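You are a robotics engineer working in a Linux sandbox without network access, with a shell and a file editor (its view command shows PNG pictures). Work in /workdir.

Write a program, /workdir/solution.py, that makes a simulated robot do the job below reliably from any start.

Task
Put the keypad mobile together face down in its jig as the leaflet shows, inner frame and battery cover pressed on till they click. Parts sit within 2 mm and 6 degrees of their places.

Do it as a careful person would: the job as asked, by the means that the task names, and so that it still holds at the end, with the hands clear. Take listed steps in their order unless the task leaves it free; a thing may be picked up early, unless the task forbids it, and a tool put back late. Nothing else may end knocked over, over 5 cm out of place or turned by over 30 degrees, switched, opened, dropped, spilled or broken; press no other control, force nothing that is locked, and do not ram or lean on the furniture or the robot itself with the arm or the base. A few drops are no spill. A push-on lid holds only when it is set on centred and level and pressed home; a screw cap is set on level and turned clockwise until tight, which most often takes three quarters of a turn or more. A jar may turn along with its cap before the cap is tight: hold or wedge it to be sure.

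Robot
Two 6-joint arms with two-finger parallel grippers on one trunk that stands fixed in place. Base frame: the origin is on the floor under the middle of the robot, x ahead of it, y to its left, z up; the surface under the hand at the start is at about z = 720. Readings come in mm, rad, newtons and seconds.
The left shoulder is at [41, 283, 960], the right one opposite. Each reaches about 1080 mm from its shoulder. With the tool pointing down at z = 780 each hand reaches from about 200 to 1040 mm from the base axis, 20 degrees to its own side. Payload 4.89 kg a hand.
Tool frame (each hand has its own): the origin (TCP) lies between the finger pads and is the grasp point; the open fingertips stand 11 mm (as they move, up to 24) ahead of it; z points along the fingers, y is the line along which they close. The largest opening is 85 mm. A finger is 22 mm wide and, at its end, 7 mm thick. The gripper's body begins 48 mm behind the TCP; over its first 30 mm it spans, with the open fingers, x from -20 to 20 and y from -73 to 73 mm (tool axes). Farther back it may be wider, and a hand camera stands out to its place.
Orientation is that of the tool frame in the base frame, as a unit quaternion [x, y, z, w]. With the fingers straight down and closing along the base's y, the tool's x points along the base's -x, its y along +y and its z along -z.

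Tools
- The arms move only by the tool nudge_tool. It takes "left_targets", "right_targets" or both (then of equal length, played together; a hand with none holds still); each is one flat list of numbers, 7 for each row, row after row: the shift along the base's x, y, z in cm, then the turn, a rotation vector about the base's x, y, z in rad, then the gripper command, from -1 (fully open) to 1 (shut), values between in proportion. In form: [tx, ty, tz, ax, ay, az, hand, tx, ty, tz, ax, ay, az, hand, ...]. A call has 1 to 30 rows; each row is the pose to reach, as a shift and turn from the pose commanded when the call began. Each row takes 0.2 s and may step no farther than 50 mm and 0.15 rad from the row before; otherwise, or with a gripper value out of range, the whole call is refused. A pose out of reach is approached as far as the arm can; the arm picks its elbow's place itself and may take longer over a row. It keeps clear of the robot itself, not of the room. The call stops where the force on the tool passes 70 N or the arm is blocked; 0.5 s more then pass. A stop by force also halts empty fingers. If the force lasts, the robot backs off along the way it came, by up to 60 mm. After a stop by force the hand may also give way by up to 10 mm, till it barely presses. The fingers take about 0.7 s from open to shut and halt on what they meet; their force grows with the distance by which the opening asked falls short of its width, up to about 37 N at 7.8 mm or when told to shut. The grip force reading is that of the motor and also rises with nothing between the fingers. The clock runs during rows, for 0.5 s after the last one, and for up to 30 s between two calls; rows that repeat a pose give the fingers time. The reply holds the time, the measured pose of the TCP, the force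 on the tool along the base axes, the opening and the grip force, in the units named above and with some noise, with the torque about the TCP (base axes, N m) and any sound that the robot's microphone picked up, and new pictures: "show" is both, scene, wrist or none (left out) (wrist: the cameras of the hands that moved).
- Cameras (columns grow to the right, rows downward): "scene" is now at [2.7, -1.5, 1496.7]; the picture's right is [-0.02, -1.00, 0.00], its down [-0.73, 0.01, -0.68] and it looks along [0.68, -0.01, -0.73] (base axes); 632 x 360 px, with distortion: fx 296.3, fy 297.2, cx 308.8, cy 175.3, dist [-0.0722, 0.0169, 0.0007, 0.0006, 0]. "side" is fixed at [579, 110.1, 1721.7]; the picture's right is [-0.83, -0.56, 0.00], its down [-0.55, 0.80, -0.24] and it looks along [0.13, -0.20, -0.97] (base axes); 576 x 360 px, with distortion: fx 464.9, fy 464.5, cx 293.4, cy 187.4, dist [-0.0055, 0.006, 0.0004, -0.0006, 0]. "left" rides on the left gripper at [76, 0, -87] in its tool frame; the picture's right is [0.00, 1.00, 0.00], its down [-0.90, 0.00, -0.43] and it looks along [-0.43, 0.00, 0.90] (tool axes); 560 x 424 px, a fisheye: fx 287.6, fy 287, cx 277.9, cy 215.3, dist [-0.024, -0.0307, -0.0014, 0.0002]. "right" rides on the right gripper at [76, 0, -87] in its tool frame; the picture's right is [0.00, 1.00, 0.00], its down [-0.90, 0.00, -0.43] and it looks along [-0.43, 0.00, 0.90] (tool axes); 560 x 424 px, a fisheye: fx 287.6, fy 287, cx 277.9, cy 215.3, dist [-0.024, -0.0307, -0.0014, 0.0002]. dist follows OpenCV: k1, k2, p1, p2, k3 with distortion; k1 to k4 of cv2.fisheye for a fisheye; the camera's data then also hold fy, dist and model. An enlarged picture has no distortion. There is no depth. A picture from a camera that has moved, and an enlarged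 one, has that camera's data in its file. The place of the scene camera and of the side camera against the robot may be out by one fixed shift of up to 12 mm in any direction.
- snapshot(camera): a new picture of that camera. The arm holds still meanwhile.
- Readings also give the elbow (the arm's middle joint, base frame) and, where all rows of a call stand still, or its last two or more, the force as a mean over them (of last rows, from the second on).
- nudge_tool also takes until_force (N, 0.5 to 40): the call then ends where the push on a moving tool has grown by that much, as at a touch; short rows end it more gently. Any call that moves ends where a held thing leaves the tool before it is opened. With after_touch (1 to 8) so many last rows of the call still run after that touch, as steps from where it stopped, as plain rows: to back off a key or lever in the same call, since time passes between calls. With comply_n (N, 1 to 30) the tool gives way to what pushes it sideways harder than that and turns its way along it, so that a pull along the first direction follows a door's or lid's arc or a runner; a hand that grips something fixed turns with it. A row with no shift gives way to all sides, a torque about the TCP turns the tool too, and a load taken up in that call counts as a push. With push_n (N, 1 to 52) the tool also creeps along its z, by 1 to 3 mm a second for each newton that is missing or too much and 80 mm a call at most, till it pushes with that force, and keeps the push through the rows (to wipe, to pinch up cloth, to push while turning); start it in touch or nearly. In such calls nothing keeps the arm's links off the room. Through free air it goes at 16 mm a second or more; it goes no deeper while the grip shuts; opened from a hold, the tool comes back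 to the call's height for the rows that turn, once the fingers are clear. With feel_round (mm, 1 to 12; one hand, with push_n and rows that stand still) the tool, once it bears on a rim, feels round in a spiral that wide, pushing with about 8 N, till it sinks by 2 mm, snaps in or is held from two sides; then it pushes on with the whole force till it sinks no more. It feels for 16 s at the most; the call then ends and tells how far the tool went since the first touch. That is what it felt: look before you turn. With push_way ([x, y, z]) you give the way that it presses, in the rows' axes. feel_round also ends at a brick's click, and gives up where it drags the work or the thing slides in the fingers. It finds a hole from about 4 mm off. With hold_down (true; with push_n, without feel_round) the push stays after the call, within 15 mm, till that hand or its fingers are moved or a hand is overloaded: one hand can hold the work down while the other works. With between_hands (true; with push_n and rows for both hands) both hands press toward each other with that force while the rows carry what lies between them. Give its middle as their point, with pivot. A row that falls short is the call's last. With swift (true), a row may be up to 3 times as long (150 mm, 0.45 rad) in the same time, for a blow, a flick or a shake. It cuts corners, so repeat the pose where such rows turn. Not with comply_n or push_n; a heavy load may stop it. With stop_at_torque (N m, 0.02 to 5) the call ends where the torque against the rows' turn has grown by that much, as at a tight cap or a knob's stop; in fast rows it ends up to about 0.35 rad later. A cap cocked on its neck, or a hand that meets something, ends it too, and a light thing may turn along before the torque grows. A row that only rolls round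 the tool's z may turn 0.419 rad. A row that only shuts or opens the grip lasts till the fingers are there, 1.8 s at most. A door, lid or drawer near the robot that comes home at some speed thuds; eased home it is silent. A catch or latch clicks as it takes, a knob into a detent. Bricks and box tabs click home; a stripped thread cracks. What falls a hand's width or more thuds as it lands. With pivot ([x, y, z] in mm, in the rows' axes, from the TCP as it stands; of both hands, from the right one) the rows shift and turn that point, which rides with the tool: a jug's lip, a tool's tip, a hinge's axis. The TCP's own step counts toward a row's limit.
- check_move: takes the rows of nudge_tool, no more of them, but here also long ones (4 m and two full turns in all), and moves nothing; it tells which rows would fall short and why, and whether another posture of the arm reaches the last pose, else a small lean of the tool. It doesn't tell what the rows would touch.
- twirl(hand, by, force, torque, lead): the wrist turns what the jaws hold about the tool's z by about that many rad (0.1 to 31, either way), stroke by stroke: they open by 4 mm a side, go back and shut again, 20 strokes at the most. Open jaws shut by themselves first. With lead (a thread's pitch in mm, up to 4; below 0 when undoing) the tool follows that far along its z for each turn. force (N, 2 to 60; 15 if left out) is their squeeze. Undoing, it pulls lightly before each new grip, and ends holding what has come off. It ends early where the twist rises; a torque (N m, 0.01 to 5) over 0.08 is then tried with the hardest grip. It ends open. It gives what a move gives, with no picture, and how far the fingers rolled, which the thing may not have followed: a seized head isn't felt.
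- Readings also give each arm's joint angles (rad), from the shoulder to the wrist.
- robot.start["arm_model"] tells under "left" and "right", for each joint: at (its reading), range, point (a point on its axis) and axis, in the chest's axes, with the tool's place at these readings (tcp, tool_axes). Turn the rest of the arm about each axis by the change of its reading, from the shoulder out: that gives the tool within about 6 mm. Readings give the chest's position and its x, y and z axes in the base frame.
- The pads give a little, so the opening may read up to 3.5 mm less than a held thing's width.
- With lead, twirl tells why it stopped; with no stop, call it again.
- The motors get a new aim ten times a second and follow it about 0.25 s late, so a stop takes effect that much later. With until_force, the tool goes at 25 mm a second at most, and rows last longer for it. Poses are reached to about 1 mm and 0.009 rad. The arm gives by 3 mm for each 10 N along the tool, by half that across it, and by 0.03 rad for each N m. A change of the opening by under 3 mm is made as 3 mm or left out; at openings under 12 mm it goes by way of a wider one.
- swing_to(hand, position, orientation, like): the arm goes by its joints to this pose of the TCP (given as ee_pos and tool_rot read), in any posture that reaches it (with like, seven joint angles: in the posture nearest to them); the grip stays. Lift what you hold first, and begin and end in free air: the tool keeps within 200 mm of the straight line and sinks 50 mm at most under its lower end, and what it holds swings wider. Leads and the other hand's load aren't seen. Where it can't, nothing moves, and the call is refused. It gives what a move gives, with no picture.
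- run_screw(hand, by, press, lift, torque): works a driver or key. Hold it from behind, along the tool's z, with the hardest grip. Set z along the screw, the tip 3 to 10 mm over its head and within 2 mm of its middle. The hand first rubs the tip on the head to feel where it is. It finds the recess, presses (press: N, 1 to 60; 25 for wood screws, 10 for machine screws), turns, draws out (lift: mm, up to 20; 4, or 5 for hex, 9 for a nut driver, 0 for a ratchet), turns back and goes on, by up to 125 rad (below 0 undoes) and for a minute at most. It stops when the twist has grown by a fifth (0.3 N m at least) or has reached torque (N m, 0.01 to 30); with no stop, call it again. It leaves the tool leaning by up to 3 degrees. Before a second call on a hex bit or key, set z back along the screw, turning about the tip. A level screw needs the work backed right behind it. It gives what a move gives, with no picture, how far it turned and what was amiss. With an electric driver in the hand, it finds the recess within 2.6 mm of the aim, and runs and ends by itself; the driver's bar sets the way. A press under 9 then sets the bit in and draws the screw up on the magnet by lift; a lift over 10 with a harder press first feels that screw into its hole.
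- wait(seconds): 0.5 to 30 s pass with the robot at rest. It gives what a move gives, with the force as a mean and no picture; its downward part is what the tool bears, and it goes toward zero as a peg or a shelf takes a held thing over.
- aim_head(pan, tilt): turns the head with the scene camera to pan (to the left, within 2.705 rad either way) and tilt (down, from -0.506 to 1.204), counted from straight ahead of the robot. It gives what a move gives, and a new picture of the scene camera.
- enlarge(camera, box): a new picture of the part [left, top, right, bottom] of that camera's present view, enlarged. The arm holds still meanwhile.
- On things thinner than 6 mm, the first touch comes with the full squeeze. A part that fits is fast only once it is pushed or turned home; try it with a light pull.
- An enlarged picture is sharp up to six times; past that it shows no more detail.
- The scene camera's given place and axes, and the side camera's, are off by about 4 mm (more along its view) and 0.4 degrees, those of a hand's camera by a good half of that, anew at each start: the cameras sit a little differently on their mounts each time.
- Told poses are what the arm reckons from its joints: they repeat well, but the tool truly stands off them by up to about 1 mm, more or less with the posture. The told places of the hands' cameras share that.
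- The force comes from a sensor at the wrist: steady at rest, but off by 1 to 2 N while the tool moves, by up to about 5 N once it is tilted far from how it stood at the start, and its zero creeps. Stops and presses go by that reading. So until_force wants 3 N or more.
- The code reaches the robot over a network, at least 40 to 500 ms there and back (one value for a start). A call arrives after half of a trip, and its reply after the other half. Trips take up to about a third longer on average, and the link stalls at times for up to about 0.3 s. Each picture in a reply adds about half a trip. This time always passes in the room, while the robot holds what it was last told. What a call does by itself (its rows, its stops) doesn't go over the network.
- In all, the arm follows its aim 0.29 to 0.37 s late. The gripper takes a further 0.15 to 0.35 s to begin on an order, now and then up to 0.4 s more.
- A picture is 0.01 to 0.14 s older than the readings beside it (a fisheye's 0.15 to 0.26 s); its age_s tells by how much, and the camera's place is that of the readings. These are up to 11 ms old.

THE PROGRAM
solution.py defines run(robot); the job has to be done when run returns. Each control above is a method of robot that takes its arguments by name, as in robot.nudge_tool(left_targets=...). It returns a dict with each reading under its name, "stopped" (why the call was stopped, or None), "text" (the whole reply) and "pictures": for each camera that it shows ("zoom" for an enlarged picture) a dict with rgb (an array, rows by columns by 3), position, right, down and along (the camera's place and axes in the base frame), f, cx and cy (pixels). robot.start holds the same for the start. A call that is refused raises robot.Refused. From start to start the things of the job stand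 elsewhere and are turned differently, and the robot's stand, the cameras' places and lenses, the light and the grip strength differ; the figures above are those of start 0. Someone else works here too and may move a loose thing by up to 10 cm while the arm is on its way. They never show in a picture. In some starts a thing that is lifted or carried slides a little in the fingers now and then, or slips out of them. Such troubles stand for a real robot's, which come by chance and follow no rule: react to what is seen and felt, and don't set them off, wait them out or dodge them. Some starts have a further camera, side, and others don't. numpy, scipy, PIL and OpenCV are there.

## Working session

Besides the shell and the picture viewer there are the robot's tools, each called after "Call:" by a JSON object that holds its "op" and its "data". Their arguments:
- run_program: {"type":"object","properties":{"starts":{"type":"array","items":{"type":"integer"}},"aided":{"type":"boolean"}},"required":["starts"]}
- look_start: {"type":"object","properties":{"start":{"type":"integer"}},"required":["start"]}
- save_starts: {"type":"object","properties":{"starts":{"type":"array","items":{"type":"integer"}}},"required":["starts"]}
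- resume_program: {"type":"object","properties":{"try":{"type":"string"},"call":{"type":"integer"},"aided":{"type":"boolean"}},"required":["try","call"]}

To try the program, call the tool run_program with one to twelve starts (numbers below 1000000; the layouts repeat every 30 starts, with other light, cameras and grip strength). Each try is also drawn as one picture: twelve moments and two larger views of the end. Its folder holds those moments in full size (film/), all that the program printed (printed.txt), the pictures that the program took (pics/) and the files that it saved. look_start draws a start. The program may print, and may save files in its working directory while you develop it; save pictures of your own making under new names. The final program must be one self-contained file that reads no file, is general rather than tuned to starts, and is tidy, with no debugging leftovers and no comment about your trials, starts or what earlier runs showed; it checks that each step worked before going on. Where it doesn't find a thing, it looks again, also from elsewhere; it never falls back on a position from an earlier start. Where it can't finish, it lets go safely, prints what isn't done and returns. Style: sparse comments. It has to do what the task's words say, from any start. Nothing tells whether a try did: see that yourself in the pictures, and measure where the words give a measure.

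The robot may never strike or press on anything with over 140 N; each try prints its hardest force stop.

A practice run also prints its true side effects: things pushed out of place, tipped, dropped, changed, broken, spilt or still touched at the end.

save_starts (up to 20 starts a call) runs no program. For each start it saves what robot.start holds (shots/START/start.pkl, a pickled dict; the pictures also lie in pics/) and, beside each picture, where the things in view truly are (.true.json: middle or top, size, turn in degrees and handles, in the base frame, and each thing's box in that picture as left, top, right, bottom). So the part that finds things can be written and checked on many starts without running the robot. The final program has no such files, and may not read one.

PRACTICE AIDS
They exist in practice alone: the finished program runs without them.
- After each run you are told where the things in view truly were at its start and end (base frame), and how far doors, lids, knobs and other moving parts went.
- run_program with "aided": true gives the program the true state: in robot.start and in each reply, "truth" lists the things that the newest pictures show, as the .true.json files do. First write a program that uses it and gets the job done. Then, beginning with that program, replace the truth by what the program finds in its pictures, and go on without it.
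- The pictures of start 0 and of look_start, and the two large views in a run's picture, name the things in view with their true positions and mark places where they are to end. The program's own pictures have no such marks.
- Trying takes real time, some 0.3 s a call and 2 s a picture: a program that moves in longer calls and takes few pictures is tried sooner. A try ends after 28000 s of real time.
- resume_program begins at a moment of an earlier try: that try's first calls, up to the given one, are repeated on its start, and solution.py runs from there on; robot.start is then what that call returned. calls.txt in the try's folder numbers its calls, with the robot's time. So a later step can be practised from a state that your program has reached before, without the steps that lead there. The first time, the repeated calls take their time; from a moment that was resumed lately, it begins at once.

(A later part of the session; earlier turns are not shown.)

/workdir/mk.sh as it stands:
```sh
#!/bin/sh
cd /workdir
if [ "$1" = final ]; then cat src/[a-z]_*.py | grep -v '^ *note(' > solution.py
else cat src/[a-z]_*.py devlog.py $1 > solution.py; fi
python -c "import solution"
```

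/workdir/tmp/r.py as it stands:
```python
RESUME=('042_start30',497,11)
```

```bash
cd /workdir && grep -v "spot#" runs/049_start30/notes.txt | cut -c1-170 | head -70; echo "RESUME=('042_start16',414,10)" > tmp/r.py && ./mk.sh tmp/r.py
```

```text
[497] == ringer
[497] -- find ringer
[508] examined ringer 0 [813.73 -79.18 720.14] y7.2 t7.9 0.42 like 0.21 0.23 marks 0.00 0.00 True
[508] examined ringer 1 [813.73 -79.18 720.14] y7.2 t7.9 0.71 like 0.89 0.97 marks 0.00 0.00 True
[508] examined ringer 2 [817.85 -79.76 707.88] y6.8 t3.7 0.38 like 0.88 0.95 marks 0.03 0.00 False
[508] plan_roll 100 25.00 None
[508] plan 66.99 right False q 3 lean -28.00 shift 7.50 skew 0.00
[522] gripped 16.00 h 0.23 floor 719.99
[530] plan_roll 10 0 ('right', 0, 34)
[539] gripped 29.90 h 0.38 floor 720.28
[543] rolled [-0.17  0.7   0.31]
[545] -- find ringer
[556] examined ringer 0 [680.96  20.35 725.98] y-89.7 t23.4 0.31 like 0.46 0.34 marks 0.09 0.35 True
[556] examined ringer 1 [680.94  15.59 726.1 ] y-89.7 t8.0 0.38 like 0.49 0.49 marks 0.02 0.00 True
[556] examined ringer 2 [680.77  18.48 720.48] y-89.1 t1.6 0.76 like 0.89 0.97 marks 0.13 0.00 True
[556] plan_roll 10 0 ('right', 0, 54)
[561] face 0.84 1.00
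[566] gripped 29.90 h 0.01 floor 720.06
[570] rolled [-0.    0.22  0.48]
[572] -- find ringer
[583] examined ringer 0 [680.56  13.37 720.27] y90.4 t0.3 0.82 like 0.95 0.98 marks 1.00 0.86 True
[583] plan 2.73 right True q 0 lean 0.00 shift 0.00 skew 0.00
[591] gripped 29.90 h 1.11 floor 720.05
[597]   guide [0.27 0.12 0.12] y0.1 t0.0 0.89
[599] slid [-0.08  0.03  0.14] y0.1 t0.3
[601] proud ringer [-0.09  0.34  1.44]
[602] rubbed ringer [0.41 0.54 1.14]
[607] first 0.32
[610]   guide [-0.35 -0.49  0.15] y0.0 t0.0 0.91
[610] sits ringer [0.26 0.06 0.36] y0.1 t0.1 high 0.32 m 0.90
```

Call:
{"op": "resume_program", "data": {"try": "042_start16", "call": 414}}

```text
start 16: the program ran to its end; ended at 1257 s after 108 calls; force stops 0; side effects: none; picture: runs/050_start16/film.png
truly, at the start (base frame, mm): blue front shell middle [507.0, 76.0, 725.0], turned -96.0 degrees; red earpiece middle [576.0, 90.0, 722.0], turned -118.0 degrees; silver charging socket middle [565.0, -3.0, 722.0], turned -146.0 degrees; white display middle [809.0, 89.0, 722.0], turned 146.0 degrees; grey keypad middle [747.0, 267.0, 723.0], turned 127.0 degrees; green main board middle [823.0, 234.0, 730.0], turned -82.0 degrees; yellow torch lamp middle [887.0, 139.0, 723.0], turned -44.0 degrees; black phone camera middle [655.0, 271.0, 723.0], turned 133.0 degrees; gold vibration motor middle [660.0, 46.0, 723.0], turned 173.0 degrees; orange ringer middle [777.0, -5.0, 723.0], turned -29.0 degrees; keypad mobile battery middle [771.0, -75.0, 723.0], turned -7.0 degrees; grey inner frame middle [608.0, -73.0, 725.0], turned 16.0 degrees; blue battery cover middle [657.0, 369.0, 724.0], turned 150.0 degrees; return label middle [773.0, 455.0, 795.0], turned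 -90.0 degrees; label feeder middle [816.0, 455.0, 757.0], turned -90.0 degrees; brown mailer right inner wall middle [622.0, 517.0, 721.0], turned to 0.0 degrees (shut 90.0, open 0.0)
truly, at the end (base frame, mm): blue front shell middle [740.0, 119.0, 741.0], turned -90.0 degrees; red earpiece middle [741.0, 173.0, 740.0], turned -90.0 degrees; silver charging socket middle [740.0, 65.0, 740.0], turned 90.0 degrees; white display middle [741.0, 145.0, 740.0], turned -90.0 degrees; grey keypad middle [740.0, 97.0, 740.0], turned -90.0 degrees; green main board middle [740.0, 119.0, 745.0], turned -90.0 degrees; yellow torch lamp middle [741.0, 174.0, 751.0], turned 90.0 degrees; black phone camera middle [741.0, 159.0, 751.0], turned 179.0 degrees; gold vibration motor middle [741.0, 123.0, 751.0], turned -97.0 degrees; orange ringer middle [777.0, -5.0, 723.0], turned -29.0 degrees; keypad mobile battery middle [771.0, -75.0, 723.0], turned -7.0 degrees; grey inner frame middle [740.0, 119.0, 745.0], turned -90.0 degrees; blue battery cover middle [657.0, 369.0, 724.0], turned 150.0 degrees; brown mailer right front ear middle [537.0, 590.0, 721.0], turned to -0.0 degrees (shut 90.0, open 0.0); brown mailer right inner wall middle [622.0, 517.0, 721.0], turned to 0.0 degrees (shut 90.0, open 0.0); brown mailer right wall top middle [622.0, 549.0, 721.0], turned to 0.0 degrees (shut 90.0, open 0.0)
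truly, parts that move: brown mailer right inner wall turns from 90 (shut) to 0 (open) degrees: 0 at the start, 0 to 0 on the way, 0 at the end; brown mailer right front ear turns from 90 (shut) to 0 (open) degrees: -0 at the start, -0 to -0 on the way, -0 at the end; brown mailer right wall top turns from 90 (shut) to 0 (open) degrees: 0 at the start, 0 to 0 on the way, 0 at the end
The mobile is assembled.
real 361s cpu 47s
```

```bash
cd /workdir && grep -v "spot#" runs/050_start16/notes.txt | cut -c1-150 | head -40; ./mk.sh; rm -rf tmp/src_051; cp -r src tmp/src_051
```

```text
[414] == torch lamp
[414] -- find torch lamp
[425] examined torch lamp 0 [803.71 110.3  719.71] y11.6 t1.8 0.72 like 0.70 0.56 marks 0.03 0.04 True
[425] examined torch lamp 1 [803.71 110.3  719.71] y11.6 t1.8 1.00 like 0.99 0.78 marks 0.03 0.04 True
[425] examined torch lamp 2 [801.9  109.41 718.13] y11.1 t25.1 0.60 like 0.99 0.79 marks 0.02 0.03 True
[425] examined torch lamp 3 [803.43 109.34 718.35] y11.0 t5.3 0.54 like 1.00 0.76 marks 0.03 0.02 True
[425] plan_roll 100 8.00 None
[425] plan 30.00 left False q 0 lean 0.00 shift 0.00 skew 0.00
[433] gripped 20.00 h 0.51 floor 719.89
[440] plan_roll 0 0 ('left', 1, 34)
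[448] gripped 8.80 h 0.13 floor 720.09
[452] rolled [ 0.3   0.57 -0.4 ]
[454] -- find torch lamp
[465] examined torch lamp 0 [635.52 120.27 720.75] y-3.8 t7.0 0.28 like 0.28 0.31 marks 0.15 0.11 True
[465] examined torch lamp 1 [635.53 120.08 720.99] y0.8 t1.4 0.35 like 0.45 0.48 marks 0.05 0.04 True
[465] examined torch lamp 2 [636.61 120.08 717.57] y-0.8 t3.9 0.51 like 0.56 0.56 marks 0.21 0.20 False
[465] examined torch lamp 3 [634.75 120.67 719.34] y0.9 t3.4 0.82 like 0.97 0.80 marks 0.26 0.23 True
[465] plan_roll 10 0 ('left', 0, 54)
[470] face 0.91 1.00
[474] gripped 8.80 h 0.14 floor 719.76
[478] rolled [0.2  0.21 5.29]
[480] -- find torch lamp
[491] examined torch lamp 0 [645.37 119.91 719.99] y-87.6 t1.7 0.77 like 0.99 0.85 marks 0.87 1.00 True
[491] plan 1.10 left True q 0 lean 0.00 shift 0.00 skew 0.00
[499] gripped 20.00 h 1.48 floor 719.89
[506]   guide [0.08 0.52 0.03] y0.0 t0.0 0.66
[508] slid [ 0.03 -0.04 -0.  ] y-0.0 t0.1
[510] proud torch lamp [-0.22  0.06  0.21]
[511] rubbed torch lamp [ 0.38 -0.04 -0.09]
[516] first 0.01
[519]   guide [ 0.06  0.42 -0.09] y-0.1 t0.0 0.67
[519] sits torch lamp [0.8  0.01 0.01] y-0.0 t0.0 high 0.01 m 0.93
```

Call:
{"op": "run_program", "data": {"starts": [32,33,34,35,37,38,39,40,42,43,44,45]}}

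```text
start 32: the program ran to its end; ended at 1078 s after 487 calls; force stops 0; side effects: none; picture: runs/051_start32/film.png
truly, at the start (base frame, mm): blue front shell middle [747.0, -59.0, 725.0], turned 31.0 degrees; red earpiece middle [942.0, 190.0, 722.0], turned -142.0 degrees; silver charging socket middle [645.0, 174.0, 722.0], turned -68.0 degrees; white display middle [818.0, 121.0, 722.0], turned 126.0 degrees; grey keypad middle [943.0, 329.0, 723.0], turned -33.0 degrees; green main board middle [1010.0, 84.0, 730.0], turned -95.0 degrees; yellow torch lamp middle [830.0, 243.0, 723.0], turned 52.0 degrees; black phone camera middle [713.0, 24.0, 723.0], turned -6.0 degrees; gold vibration motor middle [766.0, 219.0, 723.0], turned 23.0 degrees; orange ringer middle [990.0, 176.0, 723.0], turned -100.0 degrees; keypad mobile battery middle [733.0, 96.0, 723.0], turned -71.0 degrees; grey inner frame middle [771.0, 341.0, 725.0], turned -88.0 degrees; blue battery cover middle [636.0, 272.0, 724.0], turned -85.0 degrees; brown mailer right front ear middle [687.0, 590.0, 721.0], turned to -0.0 degrees (shut 90.0, open 0.0); brown mailer right inner wall middle [772.0, 517.0, 721.0], turned to 0.0 degrees (shut 90.0, open 0.0); brown mailer right wall top middle [772.0, 549.0, 721.0], turned to 0.0 degrees (shut 90.0, open 0.0)
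truly, at the end (base frame, mm): blue front shell middle [890.0, 120.0, 741.0], turned -90.0 degrees; red earpiece middle [890.0, 174.0, 740.0], turned 90.0 degrees; silver charging socket middle [890.0, 65.0, 740.0], turned -90.0 degrees; white display middle [890.0, 145.0, 740.0], turned -90.0 degrees; grey keypad middle [890.0, 97.0, 740.0], turned -90.0 degrees; green main board middle [890.0, 120.0, 745.0], turned -90.0 degrees; yellow torch lamp middle [890.0, 174.0, 751.0], turned 90.0 degrees; black phone camera middle [890.0, 160.0, 751.0], turned 90.0 degrees; gold vibration motor middle [890.0, 123.0, 751.0], turned 113.0 degrees; orange ringer middle [890.0, 142.0, 751.0], turned -90.0 degrees; keypad mobile battery middle [890.0, 88.0, 751.0], turned -90.0 degrees; grey inner frame middle [890.0, 120.0, 745.0], turned -90.0 degrees; blue battery cover middle [890.0, 120.0, 752.0], turned -90.0 degrees; brown mailer right front ear middle [687.0, 590.0, 721.0], turned to -0.0 degrees (shut 90.0, open 0.0)
truly, parts that move: brown mailer right front ear turns from 90 (shut) to 0 (open) degrees: -0 at the start, -0 to -0 on the way, -0 at the end; brown mailer right inner wall turns from 90 (shut) to 0 (open) degrees: 0 at the start, 0 to 0 on the way, 0 at the end; brown mailer right wall top turns from 90 (shut) to 0 (open) degrees: 0 at the start, 0 to 0 on the way, 0 at the end
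Trying again, as the fingers are held up beside the earpiece.
The mobile is assembled.
real 1879s cpu 112s

start 33: the program ran to its end; ended at 969 s after 501 calls; force stops 0; side effects: none; picture: runs/051_start33/film.png
truly, at the start (base frame, mm): blue front shell middle [774.0, 81.0, 725.0], turned -110.0 degrees; red earpiece middle [906.0, -92.0, 722.0], turned 13.0 degrees; silver charging socket middle [960.0, 182.0, 722.0], turned -84.0 degrees; white display middle [763.0, -35.0, 722.0], turned -142.0 degrees; grey keypad middle [769.0, 225.0, 723.0], turned 103.0 degrees; green main board middle [916.0, 70.0, 730.0], turned -77.0 degrees; yellow torch lamp middle [915.0, -53.0, 723.0], turned -108.0 degrees; black phone camera middle [726.0, -177.0, 723.0], turned -7.0 degrees; gold vibration motor middle [752.0, -126.0, 723.0], turned -28.0 degrees; orange ringer middle [811.0, -226.0, 723.0], turned -158.0 degrees; keypad mobile battery middle [977.0, -260.0, 723.0], turned 45.0 degrees; grey inner frame middle [626.0, -107.0, 725.0], turned 4.0 degrees; blue battery cover middle [648.0, 29.0, 724.0], turned 65.0 degrees; return label middle [873.0, 305.0, 795.0], turned -90.0 degrees; brown mailer right inner wall middle [722.0, 367.0, 721.0], turned to 0.0 degrees (shut 90.0, open 0.0); brown mailer right wall top middle [722.0, 399.0, 721.0], turned to 0.0 degrees (shut 90.0, open 0.0)
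truly, at the end (base frame, mm): blue front shell middle [840.0, -30.0, 741.0], turned -90.0 degrees; red earpiece middle [839.0, 25.0, 740.0], turned 90.0 degrees; silver charging socket middle [840.0, -84.0, 740.0], turned -90.0 degrees; white display middle [839.0, -4.0, 740.0], turned -90.0 degrees; grey keypad middle [840.0, -52.0, 740.0], turned -90.0 degrees; green main board middle [840.0, -30.0, 745.0], turned -90.0 degrees; yellow torch lamp middle [840.0, 25.0, 751.0], turned 91.0 degrees; black phone camera middle [840.0, 10.0, 751.0], turned 90.0 degrees; gold vibration motor middle [840.0, -26.0, 751.0], turned 60.0 degrees; orange ringer middle [840.0, -8.0, 751.0], turned -90.0 degrees; keypad mobile battery middle [840.0, -61.0, 751.0], turned -90.0 degrees; grey inner frame middle [840.0, -30.0, 745.0], turned -90.0 degrees; blue battery cover middle [840.0, -30.0, 752.0], turned -90.0 degrees; brown mailer front wall middle [636.0, 560.0, 721.0], turned to 0.0 degrees (shut 90.0, open 0.0); brown mailer right front ear middle [637.0, 440.0, 721.0], turned to -0.0 degrees (shut 90.0, open 0.0); brown mailer left front ear middle [637.0, 680.0, 721.0], turned to -0.0 degrees (shut 90.0, open 0.0)
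truly, parts that move: brown mailer right inner wall turns from 90 (shut) to 0 (open) degrees: 0 at the start, 0 to 0 on the way, 0 at the end; brown mailer right wall top turns from 90 (shut) to 0 (open) degrees: 0 at the start, 0 to 0 on the way, 0 at the end; brown mailer front wall turns from 90 (shut) to 0 (open) degrees: 0 at the start, 0 to 0 on the way, 0 at the end; brown mailer right front ear turns from 90 (shut) to 0 (open) degrees: -0 at the start, -0 to -0 on the way, -0 at the end; brown mailer left front ear turns from 90 (shut) to 0 (open) degrees: -0 at the start, -0 to -0 on the way, -0 at the end; brown mailer right lid wing turns from 90 (shut) to 0 (open) degrees: 0 at the start, 0 to 0 on the way, 0 at the end
The mobile is assembled.
real 1819s cpu 118s

start 34: the program ran to its end; ended at 1100 s after 550 calls; force stops 0; side effects: none; picture: runs/051_start34/film.png
truly, at the start (base frame, mm): blue front shell middle [691.0, 56.0, 725.0], turned -122.0 degrees; red earpiece middle [742.0, -69.0, 722.0], turned 152.0 degrees; silver charging socket middle [600.0, -61.0, 722.0], turned 74.0 degrees; white display middle [789.0, 208.0, 722.0], turned 70.0 degrees; grey keypad middle [938.0, 223.0, 723.0], turned -87.0 degrees; green main board middle [962.0, 119.0, 730.0], turned -102.0 degrees; yellow torch lamp middle [825.0, -83.0, 723.0], turned -113.0 degrees; black phone camera middle [868.0, 182.0, 723.0], turned -21.0 degrees; gold vibration motor middle [868.0, -110.0, 723.0], turned -29.0 degrees; orange ringer middle [749.0, -142.0, 723.0], turned -131.0 degrees; keypad mobile battery middle [822.0, -133.0, 723.0], turned 91.0 degrees; grey inner frame middle [962.0, -71.0, 725.0], turned 112.0 degrees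; blue battery cover middle [671.0, 244.0, 724.0], turned -116.0 degrees; brown mailer right inner wall middle [722.0, 467.0, 721.0], turned to 0.0 degrees (shut 90.0, open 0.0); return label middle [873.0, 405.0, 795.0], turned -90.0 degrees; brown mailer right wall top middle [722.0, 499.0, 721.0], turned to 0.0 degrees (shut 90.0, open 0.0)
truly, at the end (base frame, mm): blue front shell middle [840.0, 70.0, 741.0], turned -90.0 degrees; red earpiece middle [839.0, 124.0, 740.0], turned -90.0 degrees; silver charging socket middle [839.0, 14.0, 740.0], turned -90.0 degrees; white display middle [839.0, 95.0, 740.0], turned -90.0 degrees; grey keypad middle [840.0, 47.0, 740.0], turned -90.0 degrees; green main board middle [839.0, 70.0, 745.0], turned -90.0 degrees; yellow torch lamp middle [839.0, 124.0, 751.0], turned -90.0 degrees; black phone camera middle [839.0, 109.0, 751.0], turned 0.0 degrees; gold vibration motor middle [839.0, 73.0, 751.0], turned -120.0 degrees; orange ringer middle [840.0, 92.0, 751.0], turned -89.0 degrees; keypad mobile battery middle [839.0, 38.0, 751.0], turned -90.0 degrees; grey inner frame middle [840.0, 70.0, 745.0], turned -90.0 degrees; blue battery cover middle [840.0, 70.0, 752.0], turned -90.0 degrees; brown mailer right front ear middle [637.0, 540.0, 721.0], turned to -0.0 degrees (shut 90.0, open 0.0); brown mailer front wall middle [636.0, 660.0, 721.0], turned to 0.0 degrees (shut 90.0, open 0.0); brown mailer right outer wall middle [722.0, 532.0, 721.0], turned to -0.0 degrees (shut 90.0, open 0.0)
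truly, parts that move: brown mailer right inner wall turns from 90 (shut) to 0 (open) degrees: 0 at the start, 0 to 0 on the way, 0 at the end; brown mailer right wall top turns from 90 (shut) to 0 (open) degrees: 0 at the start, 0 to 0 on the way, 0 at the end; brown mailer right front ear turns from 90 (shut) to 0 (open) degrees: -0 at the start, -0 to -0 on the way, -0 at the end; brown mailer front wall turns from 90 (shut) to 0 (open) degrees: 0 at the start, 0 to 0 on the way, 0 at the end; brown mailer right outer wall turns from 90 (shut) to 0 (open) degrees: -0 at the start, -0 to -0 on the way, -0 at the end
Trying again, as the inner frame is not where it was.
The mobile is assembled.
real 1917s cpu 132s

start 35: the program ran to its end; ended at 1568 s after 766 calls; force stops 0; side effects: none; picture: runs/051_start35/film.png
truly, at the start (base frame, mm): blue front shell middle [752.0, -8.0, 725.0], turned -93.0 degrees; red earpiece middle [610.0, -65.0, 722.0], turned 10.0 degrees; silver charging socket middle [624.0, 132.0, 722.0], turned -29.0 degrees; white display middle [586.0, -2.0, 722.0], turned -76.0 degrees; grey keypad middle [916.0, 95.0, 723.0], turned -156.0 degrees; green main board middle [935.0, -24.0, 730.0], turned -68.0 degrees; yellow torch lamp middle [880.0, -187.0, 723.0], turned 54.0 degrees; black phone camera middle [844.0, -224.0, 723.0], turned -79.0 degrees; orange ringer middle [632.0, -123.0, 723.0], turned 177.0 degrees; keypad mobile battery middle [815.0, -338.0, 723.0], turned 37.0 degrees; grey inner frame middle [686.0, -258.0, 725.0], turned 34.0 degrees; blue battery cover middle [675.0, 90.0, 724.0], turned -90.0 degrees; brown mailer right front ear middle [637.0, 390.0, 721.0], turned to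 -0.0 degrees (shut 90.0, open 0.0); brown mailer right inner wall middle [722.0, 317.0, 721.0], turned to 0.0 degrees (shut 90.0, open 0.0); brown mailer right wall top middle [722.0, 349.0, 721.0], turned to 0.0 degrees (shut 90.0, open 0.0); brown mailer right outer wall middle [722.0, 382.0, 721.0], turned to -0.0 degrees (shut 90.0, open 0.0)
truly, at the end (base frame, mm): blue front shell middle [840.0, -81.0, 741.0], turned -90.0 degrees; red earpiece middle [840.0, -26.0, 740.0], turned 90.0 degrees; silver charging socket middle [840.0, -136.0, 740.0], turned -90.0 degrees; white display middle [840.0, -56.0, 740.0], turned -90.0 degrees; grey keypad middle [840.0, -103.0, 740.0], turned -90.0 degrees; green main board middle [840.0, -81.0, 745.0], turned -90.0 degrees; black phone camera middle [840.0, -41.0, 751.0], turned -90.0 degrees; orange ringer middle [840.0, -59.0, 751.0], turned -90.0 degrees; keypad mobile battery middle [840.0, -113.0, 751.0], turned -90.0 degrees; grey inner frame middle [840.0, -81.0, 745.0], turned -90.0 degrees; blue battery cover middle [840.0, -81.0, 752.0], turned -90.0 degrees; brown mailer front wall middle [636.0, 510.0, 721.0], turned to 0.0 degrees (shut 90.0, open 0.0); brown mailer left front ear middle [637.0, 630.0, 721.0], turned to -0.0 degrees (shut 90.0, open 0.0); brown mailer right front ear middle [637.0, 390.0, 721.0], turned to -0.0 degrees (shut 90.0, open 0.0); brown mailer middle [722.0, 510.0, 721.0], turned -90.0 degrees
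truly, parts that move: brown mailer right front ear turns from 90 (shut) to 0 (open) degrees: -0 at the start, -0 to -0 on the way, -0 at the end; brown mailer right inner wall turns from 90 (shut) to 0 (open) degrees: 0 at the start, 0 to 0 on the way, 0 at the end; brown mailer right wall top turns from 90 (shut) to 0 (open) degrees: 0 at the start, 0 to 0 on the way, 0 at the end; brown mailer right outer wall turns from 90 (shut) to 0 (open) degrees: -0 at the start, -0 to -0 on the way, -0 at the end; brown mailer right back ear turns from 90 (shut) to 0 (open) degrees: 0 at the start, 0 to 0 on the way, 0 at the end; brown mailer front wall turns from 90 (shut) to 0 (open) degrees: 0 at the start, 0 to 0 on the way, 0 at the end; brown mailer left front ear turns from 90 (shut) to 0 (open) degrees: -0 at the start, -0 to -0 on the way, -0 at the end
Trying again, as the front shell is not where it was.
Trying again, as the main board does not sit in its place.
Trying again, as the main board does not sit in its place.
Trying again, as the fingers missed the main board.
Trying again, as the main board does not sit in its place.
The mobile is assembled.
real 2662s cpu 217s

start 37: the program ran to its end; ended at 859 s after 424 calls; force stops 0; side effects: none; picture: runs/051_start37/film.png
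truly, at the start (base frame, mm): blue front shell middle [768.0, 8.0, 725.0], turned -8.0 degrees; red earpiece middle [924.0, 132.0, 722.0], turned -38.0 degrees; silver charging socket middle [769.0, -133.0, 722.0], turned 173.0 degrees; white display middle [830.0, 234.0, 722.0], turned 139.0 degrees; grey keypad middle [987.0, 182.0, 723.0], turned 101.0 degrees; green main board middle [996.0, -15.0, 730.0], turned -92.0 degrees; yellow torch lamp middle [815.0, -153.0, 723.0], turned 169.0 degrees; black phone camera middle [962.0, -111.0, 723.0], turned -18.0 degrees; gold vibration motor middle [955.0, -275.0, 723.0], turned -108.0 degrees; orange ringer middle [872.0, -226.0, 723.0], turned 98.0 degrees; keypad mobile battery middle [947.0, -201.0, 723.0], turned 146.0 degrees; grey inner frame middle [672.0, -170.0, 725.0], turned 39.0 degrees; blue battery cover middle [734.0, 180.0, 724.0], turned -88.0 degrees; brown mailer right inner wall middle [772.0, 367.0, 721.0], turned to 0.0 degrees (shut 90.0, open 0.0); brown mailer right front ear middle [687.0, 440.0, 721.0], turned to -0.0 degrees (shut 90.0, open 0.0); brown mailer right wall top middle [772.0, 399.0, 721.0], turned to 0.0 degrees (shut 90.0, open 0.0)
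truly, at the end (base frame, mm): blue front shell middle [890.0, -30.0, 741.0], turned -90.0 degrees; red earpiece middle [780.0, -30.0, 722.0], turned -90.0 degrees; silver charging socket middle [769.0, -133.0, 722.0], turned 173.0 degrees; white display middle [830.0, 234.0, 722.0], turned 139.0 degrees; grey keypad middle [987.0, 182.0, 723.0], turned 101.0 degrees; green main board middle [996.0, -15.0, 730.0], turned -92.0 degrees; yellow torch lamp middle [815.0, -153.0, 723.0], turned 169.0 degrees; black phone camera middle [962.0, -111.0, 723.0], turned -18.0 degrees; gold vibration motor middle [955.0, -275.0, 723.0], turned -108.0 degrees; orange ringer middle [872.0, -226.0, 723.0], turned 98.0 degrees; keypad mobile battery middle [947.0, -201.0, 723.0], turned 146.0 degrees; grey inner frame middle [672.0, -170.0, 725.0], turned 39.0 degrees; blue battery cover middle [734.0, 180.0, 724.0], turned -88.0 degrees; brown mailer front wall middle [686.0, 560.0, 721.0], turned to 0.0 degrees (shut 90.0, open 0.0); brown mailer right front ear middle [687.0, 440.0, 721.0], turned to -0.0 degrees (shut 90.0, open 0.0); brown mailer left front ear middle [687.0, 680.0, 721.0], turned to -0.0 degrees (shut 90.0, open 0.0)
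truly, parts that move: brown mailer right inner wall turns from 90 (shut) to 0 (open) degrees: 0 at the start, 0 to 0 on the way, 0 at the end; brown mailer right front ear turns from 90 (shut) to 0 (open) degrees: -0 at the start, -0 to -0 on the way, -0 at the end; brown mailer right wall top turns from 90 (shut) to 0 (open) degrees: 0 at the start, 0 to 0 on the way, 0 at the end; brown mailer front wall turns from 90 (shut) to 0 (open) degrees: 0 at the start, 0 to 0 on the way, 0 at the end; brown mailer left front ear turns from 90 (shut) to 0 (open) degrees: -0 at the start, -0 to -0 on the way, -0 at the end
Trying again, as the fingers missed the earpiece.
Trying again, as the earpiece is not where it was.
Stopped, as the earpiece could not be fitted. Not fitted: earpiece, charging socket, display, keypad, main board, inner frame, camera, vibration motor, torch lamp, ringer, battery, battery cover
real 1397s cpu 106s

start 38: the program ran to its end; ended at 904 s after 389 calls; force stops 0; side effects: none; picture: runs/051_start38/film.png
truly, at the start (base frame, mm): blue front shell middle [761.0, 57.0, 725.0], turned -90.0 degrees; red earpiece middle [921.0, -201.0, 722.0], turned -23.0 degrees; silver charging socket middle [678.0, -87.0, 722.0], turned -79.0 degrees; white display middle [967.0, 168.0, 722.0], turned -176.0 degrees; grey keypad middle [889.0, 154.0, 723.0], turned 95.0 degrees; green main board middle [935.0, -10.0, 730.0], turned -90.0 degrees; yellow torch lamp middle [736.0, -49.0, 723.0], turned -1.0 degrees; black phone camera middle [775.0, -39.0, 723.0], turned -137.0 degrees; gold vibration motor middle [698.0, -41.0, 723.0], turned 41.0 degrees; orange ringer middle [853.0, -182.0, 723.0], turned 103.0 degrees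; keypad mobile battery middle [981.0, 84.0, 723.0], turned 173.0 degrees; grey inner frame middle [655.0, -169.0, 725.0], turned -178.0 degrees; blue battery cover middle [668.0, 224.0, 724.0], turned 167.0 degrees; brown mailer right inner wall middle [722.0, 367.0, 721.0], turned to 0.0 degrees (shut 90.0, open 0.0); brown mailer right wall top middle [722.0, 399.0, 721.0], turned to 0.0 degrees (shut 90.0, open 0.0); return label middle [873.0, 305.0, 795.0], turned -90.0 degrees
truly, at the end (base frame, mm): blue front shell middle [840.0, -30.0, 741.0], turned -90.0 degrees; red earpiece middle [828.0, -46.0, 738.0], turned 180.0 degrees; silver charging socket middle [678.0, -87.0, 722.0], turned -79.0 degrees; white display middle [967.0, 168.0, 722.0], turned -176.0 degrees; grey keypad middle [889.0, 154.0, 723.0], turned 95.0 degrees; green main board middle [935.0, -10.0, 730.0], turned -90.0 degrees; yellow torch lamp middle [736.0, -49.0, 723.0], turned -1.0 degrees; black phone camera middle [775.0, -39.0, 723.0], turned -137.0 degrees; gold vibration motor middle [698.0, -41.0, 723.0], turned 41.0 degrees; orange ringer middle [853.0, -182.0, 723.0], turned 103.0 degrees; keypad mobile battery middle [981.0, 84.0, 723.0], turned 173.0 degrees; grey inner frame middle [655.0, -169.0, 725.0], turned -178.0 degrees; blue battery cover middle [668.0, 224.0, 724.0], turned 167.0 degrees; brown mailer front wall middle [636.0, 560.0, 721.0], turned to 0.0 degrees (shut 90.0, open 0.0); brown mailer right front ear middle [637.0, 440.0, 721.0], turned to -0.0 degrees (shut 90.0, open 0.0); brown mailer left front ear middle [637.0, 680.0, 721.0], turned to -0.0 degrees (shut 90.0, open 0.0)
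truly, parts that move: brown mailer right inner wall turns from 90 (shut) to 0 (open) degrees: 0 at the start, 0 to 0 on the way, 0 at the end; brown mailer right wall top turns from 90 (shut) to 0 (open) degrees: 0 at the start, 0 to 0 on the way, 0 at the end; brown mailer front wall turns from 90 (shut) to 0 (open) degrees: 0 at the start, 0 to 0 on the way, 0 at the end; brown mailer right front ear turns from 90 (shut) to 0 (open) degrees: -0 at the start, -0 to -0 on the way, -0 at the end; brown mailer left front ear turns from 90 (shut) to 0 (open) degrees: -0 at the start, -0 to -0 on the way, -0 at the end; brown mailer right outer wall turns from 90 (shut) to 0 (open) degrees: -0 at the start, -0 to -0 on the way, -0 at the end
Trying again, as the earpiece slipped out of the fingers.
Trying again, as the earpiece slipped out of the fingers.
Trying again, as the fingers missed the earpiece.
Trying again, as the fingers missed the earpiece.
Trying again, as the fingers missed the earpiece.
Trying again, as the fingers missed the earpiece.
Trying again, as the fingers missed the earpiece.
Trying again, as the fingers missed the earpiece.
Trying again, as the fingers are held up beside the earpiece.
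Trying again, as the fingers are held up beside the earpiece.
Trying again, as the fingers missed the earpiece.
Trying again, as the fingers missed the earpiece.
Trying again, as the fingers missed the earpiece.
Trying again, as the fingers missed the earpiece.
Trying again, as the fingers missed the earpiece.
Trying again, as the fingers missed the earpiece.
Trying again, as the fingers missed the earpiece.
Stopped, as the earpiece could not be fitted. Not fitted: earpiece, charging socket, display, keypad, main board, inner frame, camera, vibration motor, torch lamp, ringer, battery, battery cover
real 1466s cpu 170s

start 39: the program ran to its end; ended at 898 s after 482 calls; force stops 0; side effects: none; picture: runs/051_start39/film.png
truly, at the start (base frame, mm): blue front shell middle [650.0, -234.0, 725.0], turned -119.0 degrees; red earpiece middle [844.0, 127.0, 722.0], turned -140.0 degrees; silver charging socket middle [555.0, -35.0, 722.0], turned -90.0 degrees; white display middle [610.0, -92.0, 722.0], turned -115.0 degrees; grey keypad middle [834.0, 71.0, 723.0], turned 20.0 degrees; green main board middle [857.0, -67.0, 730.0], turned -95.0 degrees; yellow torch lamp middle [803.0, -5.0, 723.0], turned 72.0 degrees; black phone camera middle [682.0, 23.0, 723.0], turned -143.0 degrees; gold vibration motor middle [749.0, -239.0, 723.0], turned 130.0 degrees; orange ringer middle [805.0, -168.0, 723.0], turned 102.0 degrees; keypad mobile battery middle [759.0, -298.0, 723.0], turned -35.0 degrees; grey inner frame middle [489.0, 7.0, 725.0], turned -83.0 degrees; blue battery cover middle [598.0, 189.0, 724.0], turned 50.0 degrees; return label middle [773.0, 255.0, 795.0], turned -90.0 degrees; brown mailer right inner wall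 middle [622.0, 317.0, 721.0], turned to 0.0 degrees (shut 90.0, open 0.0); label feeder middle [816.0, 255.0, 757.0], turned -90.0 degrees
truly, at the end (base frame, mm): blue front shell middle [740.0, -79.0, 741.0], turned -90.0 degrees; red earpiece middle [740.0, -25.0, 740.0], turned -90.0 degrees; silver charging socket middle [739.0, -134.0, 740.0], turned 90.0 degrees; white display middle [740.0, -54.0, 740.0], turned -90.0 degrees; grey keypad middle [740.0, -102.0, 740.0], turned -90.0 degrees; green main board middle [740.0, -79.0, 745.0], turned -90.0 degrees; yellow torch lamp middle [739.0, -25.0, 751.0], turned 90.0 degrees; black phone camera middle [739.0, -39.0, 751.0], turned -180.0 degrees; gold vibration motor middle [740.0, -76.0, 751.0], turned -141.0 degrees; orange ringer middle [740.0, -57.0, 751.0], turned -90.0 degrees; keypad mobile battery middle [740.0, -111.0, 751.0], turned -90.0 degrees; grey inner frame middle [740.0, -79.0, 745.0], turned -90.0 degrees; blue battery cover middle [740.0, -79.0, 752.0], turned -90.0 degrees; brown mailer front wall middle [536.0, 510.0, 721.0], turned to 0.0 degrees (shut 90.0, open 0.0); brown mailer left front ear middle [537.0, 630.0, 721.0], turned to -0.0 degrees (shut 90.0, open 0.0); brown mailer right front ear middle [537.0, 390.0, 721.0], turned to -0.0 degrees (shut 90.0, open 0.0)
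truly, parts that move: brown mailer right inner wall turns from 90 (shut) to 0 (open) degrees: 0 at the start, 0 to 0 on the way, 0 at the end; brown mailer right wall top turns from 90 (shut) to 0 (open) degrees: 0 at the start, 0 to 0 on the way, 0 at the end; brown mailer right lid wing turns from 90 (shut) to 0 (open) degrees: 0 at the start, 0 to 0 on the way, 0 at the end; brown mailer front wall turns from 90 (shut) to 0 (open) degrees: 0 at the start, 0 to 0 on the way, 0 at the end; brown mailer left front ear turns from 90 (shut) to 0 (open) degrees: -0 at the start, -0 to -0 on the way, -0 at the end; brown mailer right front ear turns from 90 (shut) to 0 (open) degrees: -0 at the start, -0 to -0 on the way, -0 at the end; brown mailer right outer wall turns from 90 (shut) to 0 (open) degrees: -0 at the start, -0 to -0 on the way, -0 at the end
The mobile is assembled.
real 1711s cpu 112s

start 40: the program ran to its end; ended at 1004 s after 494 calls; force stops 0; side effects: none; picture: runs/051_start40/film.png
truly, at the start (base frame, mm): blue front shell middle [799.0, 239.0, 725.0], turned -98.0 degrees; red earpiece middle [767.0, -16.0, 722.0], turned 44.0 degrees; silver charging socket middle [871.0, -121.0, 722.0], turned -97.0 degrees; white display middle [859.0, -179.0, 722.0], turned -70.0 degrees; grey keypad middle [693.0, 198.0, 723.0], turned 164.0 degrees; green main board middle [968.0, 75.0, 730.0], turned -85.0 degrees; yellow torch lamp middle [751.0, -85.0, 723.0], turned 167.0 degrees; gold vibration motor middle [794.0, -194.0, 723.0], turned -179.0 degrees; orange ringer middle [659.0, -142.0, 723.0], turned -18.0 degrees; keypad mobile battery middle [986.0, -45.0, 723.0], turned 85.0 degrees; grey inner frame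 middle [673.0, 14.0, 725.0], turned 89.0 degrees; blue battery cover middle [646.0, 313.0, 724.0], turned 3.0 degrees; brown mailer right inner wall middle [722.0, 417.0, 721.0], turned to 0.0 degrees (shut 90.0, open 0.0); brown mailer right wall top middle [722.0, 449.0, 721.0], turned to 0.0 degrees (shut 90.0, open 0.0); brown mailer right front ear middle [637.0, 490.0, 721.0], turned to -0.0 degrees (shut 90.0, open 0.0); return label middle [873.0, 355.0, 795.0], turned -90.0 degrees
truly, at the end (base frame, mm): blue front shell middle [840.0, 20.0, 741.0], turned -90.0 degrees; red earpiece middle [840.0, 73.0, 740.0], turned -90.0 degrees; silver charging socket middle [840.0, -35.0, 740.0], turned 90.0 degrees; white display middle [840.0, 45.0, 740.0], turned -90.0 degrees; grey keypad middle [840.0, -3.0, 740.0], turned -90.0 degrees; green main board middle [840.0, 19.0, 745.0], turned -90.0 degrees; yellow torch lamp middle [840.0, 74.0, 751.0], turned -90.0 degrees; gold vibration motor middle [840.0, 23.0, 751.0], turned -88.0 degrees; orange ringer middle [840.0, 41.0, 751.0], turned 90.0 degrees; keypad mobile battery middle [840.0, -12.0, 751.0], turned -90.0 degrees; grey inner frame middle [840.0, 20.0, 745.0], turned -90.0 degrees; blue battery cover middle [840.0, 20.0, 752.0], turned -90.0 degrees; brown mailer right front ear middle [637.0, 490.0, 721.0], turned to -0.0 degrees (shut 90.0, open 0.0); brown mailer front wall middle [636.0, 610.0, 721.0], turned to 0.0 degrees (shut 90.0, open 0.0); brown mailer left front ear middle [637.0, 730.0, 721.0], turned to -0.0 degrees (shut 90.0, open 0.0); brown mailer right outer wall middle [722.0, 482.0, 721.0], turned to -0.0 degrees (shut 90.0, open 0.0)
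truly, parts that move: brown mailer right inner wall turns from 90 (shut) to 0 (open) degrees: 0 at the start, 0 to 0 on the way, 0 at the end; brown mailer right wall top turns from 90 (shut) to 0 (open) degrees: 0 at the start, 0 to 0 on the way, 0 at the end; brown mailer right front ear turns from 90 (shut) to 0 (open) degrees: -0 at the start, -0 to -0 on the way, -0 at the end; brown mailer front wall turns from 90 (shut) to 0 (open) degrees: 0 at the start, 0 to 0 on the way, 0 at the end; brown mailer left front ear turns from 90 (shut) to 0 (open) degrees: -0 at the start, -0 to -0 on the way, -0 at the end; brown mailer right outer wall turns from 90 (shut) to 0 (open) degrees: -0 at the start, -0 to -0 on the way, -0 at the end
Trying again, as the earpiece is not where it was.
The mobile is assembled.
real 1830s cpu 125s

start 42: the program ran to its end; ended at 1256 s after 575 calls; force stops 0; side effects: none; picture: runs/051_start42/film.png
truly, at the start (base frame, mm): blue front shell middle [810.0, -251.0, 725.0], turned 153.0 degrees; red earpiece middle [877.0, 210.0, 722.0], turned -14.0 degrees; silver charging socket middle [832.0, 75.0, 722.0], turned 90.0 degrees; white display middle [822.0, 133.0, 722.0], turned 108.0 degrees; grey keypad middle [786.0, 24.0, 723.0], turned 12.0 degrees; green main board middle [992.0, 73.0, 730.0], turned -85.0 degrees; yellow torch lamp middle [945.0, -224.0, 723.0], turned 120.0 degrees; orange ringer middle [796.0, -33.0, 723.0], turned 146.0 degrees; keypad mobile battery middle [919.0, -134.0, 723.0], turned 32.0 degrees; grey inner frame middle [706.0, 183.0, 725.0], turned 68.0 degrees; blue battery cover middle [699.0, -72.0, 724.0], turned -7.0 degrees; red press pad middle [903.0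, -537.0, 723.0], turned -88.0 degrees
truly, at the end (base frame, mm): blue front shell middle [890.0, 19.0, 741.0], turned -90.0 degrees; red earpiece middle [890.0, 74.0, 740.0], turned 90.0 degrees; silver charging socket middle [890.0, -36.0, 740.0], turned 90.0 degrees; white display middle [890.0, 45.0, 740.0], turned -90.0 degrees; grey keypad middle [890.0, -4.0, 740.0], turned -90.0 degrees; green main board middle [890.0, 19.0, 745.0], turned -90.0 degrees; yellow torch lamp middle [890.0, 74.0, 751.0], turned -90.0 degrees; orange ringer middle [890.0, 41.0, 751.0], turned -90.0 degrees; keypad mobile battery middle [890.0, -13.0, 751.0], turned -90.0 degrees; grey inner frame middle [890.0, 19.0, 745.0], turned -90.0 degrees; blue battery cover middle [890.0, 19.0, 752.0], turned -90.0 degrees; brown mailer right front ear middle [687.0, 490.0, 721.0], turned to -0.0 degrees (shut 90.0, open 0.0); brown mailer front wall middle [686.0, 610.0, 721.0], turned to 0.0 degrees (shut 90.0, open 0.0)
truly, parts that move: brown mailer right inner wall turns from 90 (shut) to 0 (open) degrees: 0 at the start, 0 to 0 on the way, 0 at the end; brown mailer right wall top turns from 90 (shut) to 0 (open) degrees: 0 at the start, 0 to 0 on the way, 0 at the end; brown mailer right front ear turns from 90 (shut) to 0 (open) degrees: -0 at the start, -0 to -0 on the way, -0 at the end; brown mailer right outer wall turns from 90 (shut) to 0 (open) degrees: -0 at the start, -0 to -0 on the way, -0 at the end; brown mailer right back ear turns from 90 (shut) to 0 (open) degrees: 0 at the start, 0 to 0 on the way, 0 at the end; brown mailer front wall turns from 90 (shut) to 0 (open) degrees: 0 at the start, 0 to 0 on the way, 0 at the end; brown mailer right lid wing turns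 from 90 (shut) to 0 (open) degrees: 0 at the start, 0 to 0 on the way, 0 at the end
Trying again, as the keypad is not where it was.
The mobile is assembled.
real 2118s cpu 145s

start 43: the program ran to its end; ended at 1136 s after 557 calls; force stops 0; side effects: none; picture: runs/051_start43/film.png
truly, at the start (base frame, mm): blue front shell middle [763.0, 21.0, 725.0], turned -146.0 degrees; red earpiece middle [766.0, 106.0, 722.0], turned -14.0 degrees; silver charging socket middle [811.0, -125.0, 722.0], turned -144.0 degrees; white display middle [933.0, 164.0, 722.0], turned -89.0 degrees; grey keypad middle [1000.0, -117.0, 723.0], turned 27.0 degrees; green main board middle [997.0, 54.0, 730.0], turned -95.0 degrees; yellow torch lamp middle [812.0, -81.0, 723.0], turned -110.0 degrees; black phone camera middle [638.0, 17.0, 723.0], turned 37.0 degrees; gold vibration motor middle [1007.0, -265.0, 723.0], turned 175.0 degrees; orange ringer middle [888.0, -98.0, 723.0], turned 132.0 degrees; keypad mobile battery middle [892.0, -164.0, 723.0], turned -30.0 degrees; grey inner frame middle [701.0, -181.0, 725.0], turned 140.0 degrees; blue battery cover middle [772.0, 191.0, 724.0], turned 150.0 degrees; return label middle [923.0, 355.0, 795.0], turned -90.0 degrees; brown mailer right inner wall middle [772.0, 417.0, 721.0], turned to 0.0 degrees (shut 90.0, open 0.0); brown mailer right wall top middle [772.0, 449.0, 721.0], turned to 0.0 degrees (shut 90.0, open 0.0)
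truly, at the end (base frame, mm): blue front shell middle [890.0, 20.0, 741.0], turned -90.0 degrees; red earpiece middle [890.0, 74.0, 740.0], turned 90.0 degrees; silver charging socket middle [889.0, -35.0, 740.0], turned 90.0 degrees; white display middle [889.0, 45.0, 740.0], turned -90.0 degrees; grey keypad middle [889.0, -3.0, 740.0], turned -90.0 degrees; green main board middle [890.0, 20.0, 745.0], turned -90.0 degrees; yellow torch lamp middle [890.0, 74.0, 751.0], turned -90.0 degrees; black phone camera middle [889.0, 60.0, 751.0], turned 90.0 degrees; gold vibration motor middle [890.0, 24.0, 751.0], turned -101.0 degrees; orange ringer middle [890.0, 42.0, 751.0], turned -90.0 degrees; keypad mobile battery middle [889.0, -12.0, 751.0], turned -90.0 degrees; grey inner frame middle [890.0, 20.0, 745.0], turned -90.0 degrees; blue battery cover middle [890.0, 20.0, 752.0], turned -90.0 degrees; brown mailer right front ear middle [687.0, 490.0, 721.0], turned to -0.0 degrees (shut 90.0, open 0.0); brown mailer front wall middle [686.0, 610.0, 721.0], turned to 0.0 degrees (shut 90.0, open 0.0)
truly, parts that move: brown mailer right inner wall turns from 90 (shut) to 0 (open) degrees: 0 at the start, 0 to 0 on the way, 0 at the end; brown mailer right wall top turns from 90 (shut) to 0 (open) degrees: 0 at the start, 0 to 0 on the way, 0 at the end; brown mailer right front ear turns from 90 (shut) to 0 (open) degrees: -0 at the start, -0 to -0 on the way, -0 at the end; brown mailer front wall turns from 90 (shut) to 0 (open) degrees: 0 at the start, 0 to 0 on the way, 0 at the end
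The mobile is assembled.
real 1937s cpu 115s

start 44: the program ran to its end; ended at 923 s after 479 calls; force stops 0; side effects: none; picture: runs/051_start44/film.png
truly, at the start (base frame, mm): blue front shell middle [568.0, 58.0, 725.0], turned 63.0 degrees; red earpiece middle [754.0, -87.0, 722.0], turned 146.0 degrees; silver charging socket middle [701.0, 401.0, 722.0], turned 18.0 degrees; white display middle [891.0, 266.0, 722.0], turned 94.0 degrees; grey keypad middle [725.0, 277.0, 723.0], turned 83.0 degrees; green main board middle [861.0, 163.0, 730.0], turned -53.0 degrees; yellow torch lamp middle [718.0, -8.0, 723.0], turned 176.0 degrees; black phone camera middle [675.0, 54.0, 723.0], turned 59.0 degrees; gold vibration motor middle [805.0, -67.0, 723.0], turned -150.0 degrees; orange ringer middle [671.0, -50.0, 723.0], turned 65.0 degrees; keypad mobile battery middle [866.0, -29.0, 723.0], turned -140.0 degrees; grey inner frame middle [644.0, -114.0, 725.0], turned 2.0 degrees; blue battery cover middle [570.0, 281.0, 724.0], turned -96.0 degrees; return label middle [773.0, 455.0, 795.0], turned -90.0 degrees; brown mailer right inner wall middle [622.0, 517.0, 721.0], turned to 0.0 degrees (shut 90.0, open 0.0); brown mailer right wall top middle [622.0, 549.0, 721.0], turned to 0.0 degrees (shut 90.0, open 0.0)
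truly, at the end (base frame, mm): blue front shell middle [740.0, 120.0, 741.0], turned -90.0 degrees; red earpiece middle [740.0, 174.0, 740.0], turned 90.0 degrees; silver charging socket middle [740.0, 65.0, 740.0], turned -90.0 degrees; white display middle [740.0, 145.0, 740.0], turned -90.0 degrees; grey keypad middle [740.0, 97.0, 740.0], turned -90.0 degrees; green main board middle [740.0, 119.0, 745.0], turned -90.0 degrees; yellow torch lamp middle [740.0, 174.0, 751.0], turned -89.0 degrees; black phone camera middle [740.0, 159.0, 751.0], turned 179.0 degrees; gold vibration motor middle [740.0, 124.0, 751.0], turned -56.0 degrees; orange ringer middle [740.0, 142.0, 751.0], turned 90.0 degrees; keypad mobile battery middle [740.0, 88.0, 751.0], turned -90.0 degrees; grey inner frame middle [740.0, 120.0, 745.0], turned -90.0 degrees; blue battery cover middle [740.0, 120.0, 752.0], turned -90.0 degrees; brown mailer right front ear middle [537.0, 590.0, 721.0], turned to -0.0 degrees (shut 90.0, open 0.0); brown mailer right inner wall middle [622.0, 517.0, 721.0], turned to 0.0 degrees (shut 90.0, open 0.0); brown mailer right wall top middle [622.0, 549.0, 721.0], turned to 0.0 degrees (shut 90.0, open 0.0)
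truly, parts that move: brown mailer right inner wall turns from 90 (shut) to 0 (open) degrees: 0 at the start, 0 to 0 on the way, 0 at the end; brown mailer right wall top turns from 90 (shut) to 0 (open) degrees: 0 at the start, 0 to 0 on the way, 0 at the end; brown mailer right front ear turns from 90 (shut) to 0 (open) degrees: -0 at the start, -0 to -0 on the way, -0 at the end
Trying again, as the earpiece is not where it was.
The mobile is assembled.
real 1754s cpu 122s

start 45: the program ran to its end; ended at 1393 s after 566 calls; force stops 0; side effects: none; picture: runs/051_start45/film.png
truly, at the start (base frame, mm): blue front shell middle [713.0, -133.0, 725.0], turned 69.0 degrees; red earpiece middle [722.0, 221.0, 722.0], turned 90.0 degrees; silver charging socket middle [643.0, -19.0, 722.0], turned -50.0 degrees; white display middle [932.0, 162.0, 722.0], turned 4.0 degrees; grey keypad middle [842.0, 187.0, 723.0], turned 109.0 degrees; green main board middle [924.0, -40.0, 730.0], turned -91.0 degrees; yellow torch lamp middle [637.0, 80.0, 723.0], turned -88.0 degrees; orange ringer middle [936.0, -164.0, 723.0], turned -69.0 degrees; keypad mobile battery middle [890.0, -278.0, 723.0], turned 55.0 degrees; grey inner frame middle [722.0, -278.0, 725.0], turned 6.0 degrees; blue battery cover middle [639.0, 258.0, 724.0], turned 68.0 degrees; brown mailer right inner wall middle [722.0, 367.0, 721.0], turned to 0.0 degrees (shut 90.0, open 0.0); brown mailer right front ear middle [637.0, 440.0, 721.0], turned to -0.0 degrees (shut 90.0, open 0.0); brown mailer right wall top middle [722.0, 399.0, 721.0], turned to 0.0 degrees (shut 90.0, open 0.0); brown mailer right outer wall middle [722.0, 432.0, 721.0], turned to -0.0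 degrees (shut 90.0, open 0.0); return label middle [873.0, 305.0, 795.0], turned -90.0 degrees
truly, at the end (base frame, mm): blue front shell middle [839.0, -30.0, 741.0], turned -90.0 degrees; red earpiece middle [840.0, 23.0, 740.0], turned 90.0 degrees; silver charging socket middle [839.0, -86.0, 740.0], turned -90.0 degrees; white display middle [840.0, -5.0, 740.0], turned -90.0 degrees; grey keypad middle [840.0, -54.0, 740.0], turned -90.0 degrees; green main board middle [840.0, -31.0, 745.0], turned -90.0 degrees; yellow torch lamp middle [840.0, 24.0, 751.0], turned 90.0 degrees; orange ringer middle [839.0, -9.0, 751.0], turned 90.0 degrees; keypad mobile battery middle [840.0, -63.0, 751.0], turned -90.0 degrees; grey inner frame middle [839.0, -30.0, 745.0], turned -90.0 degrees; blue battery cover middle [839.0, -30.0, 752.0], turned -90.0 degrees; brown mailer front wall middle [636.0, 560.0, 721.0], turned to 0.0 degrees (shut 90.0, open 0.0); brown mailer right front ear middle [637.0, 440.0, 721.0], turned to -0.0 degrees (shut 90.0, open 0.0); brown mailer left front ear middle [637.0, 680.0, 721.0], turned to -0.0 degrees (shut 90.0, open 0.0); brown mailer middle [722.0, 560.0, 721.0], turned -90.0 degrees; brown mailer right outer wall middle [722.0, 432.0, 721.0], turned to -0.0 degrees (shut 90.0, open 0.0)
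truly, parts that move: brown mailer right inner wall turns from 90 (shut) to 0 (open) degrees: 0 at the start, 0 to 0 on the way, 0 at the end; brown mailer right front ear turns from 90 (shut) to 0 (open) degrees: -0 at the start, -0 to -0 on the way, -0 at the end; brown mailer right wall top turns from 90 (shut) to 0 (open) degrees: 0 at the start, 0 to 0 on the way, 0 at the end; brown mailer right outer wall turns from 90 (shut) to 0 (open) degrees: -0 at the start, -0 to -0 on the way, -0 at the end; brown mailer front wall turns from 90 (shut) to 0 (open) degrees: 0 at the start, 0 to 0 on the way, 0 at the end; brown mailer left front ear turns from 90 (shut) to 0 (open) degrees: -0 at the start, -0 to -0 on the way, -0 at the end; brown mailer right lid wing turns from 90 (shut) to 0 (open) degrees: 0 at the start, 0 to 0 on the way, 0 at the end; brown mailer right back ear turns from 90 (shut) to 0 (open) degrees: 0 at the start, 0 to 0 on the way, 0 at the end
Trying again, as the keypad is not where it was.
Trying again, as the battery cover slipped out of the fingers.
The mobile is assembled.
real 2314s cpu 137s
```

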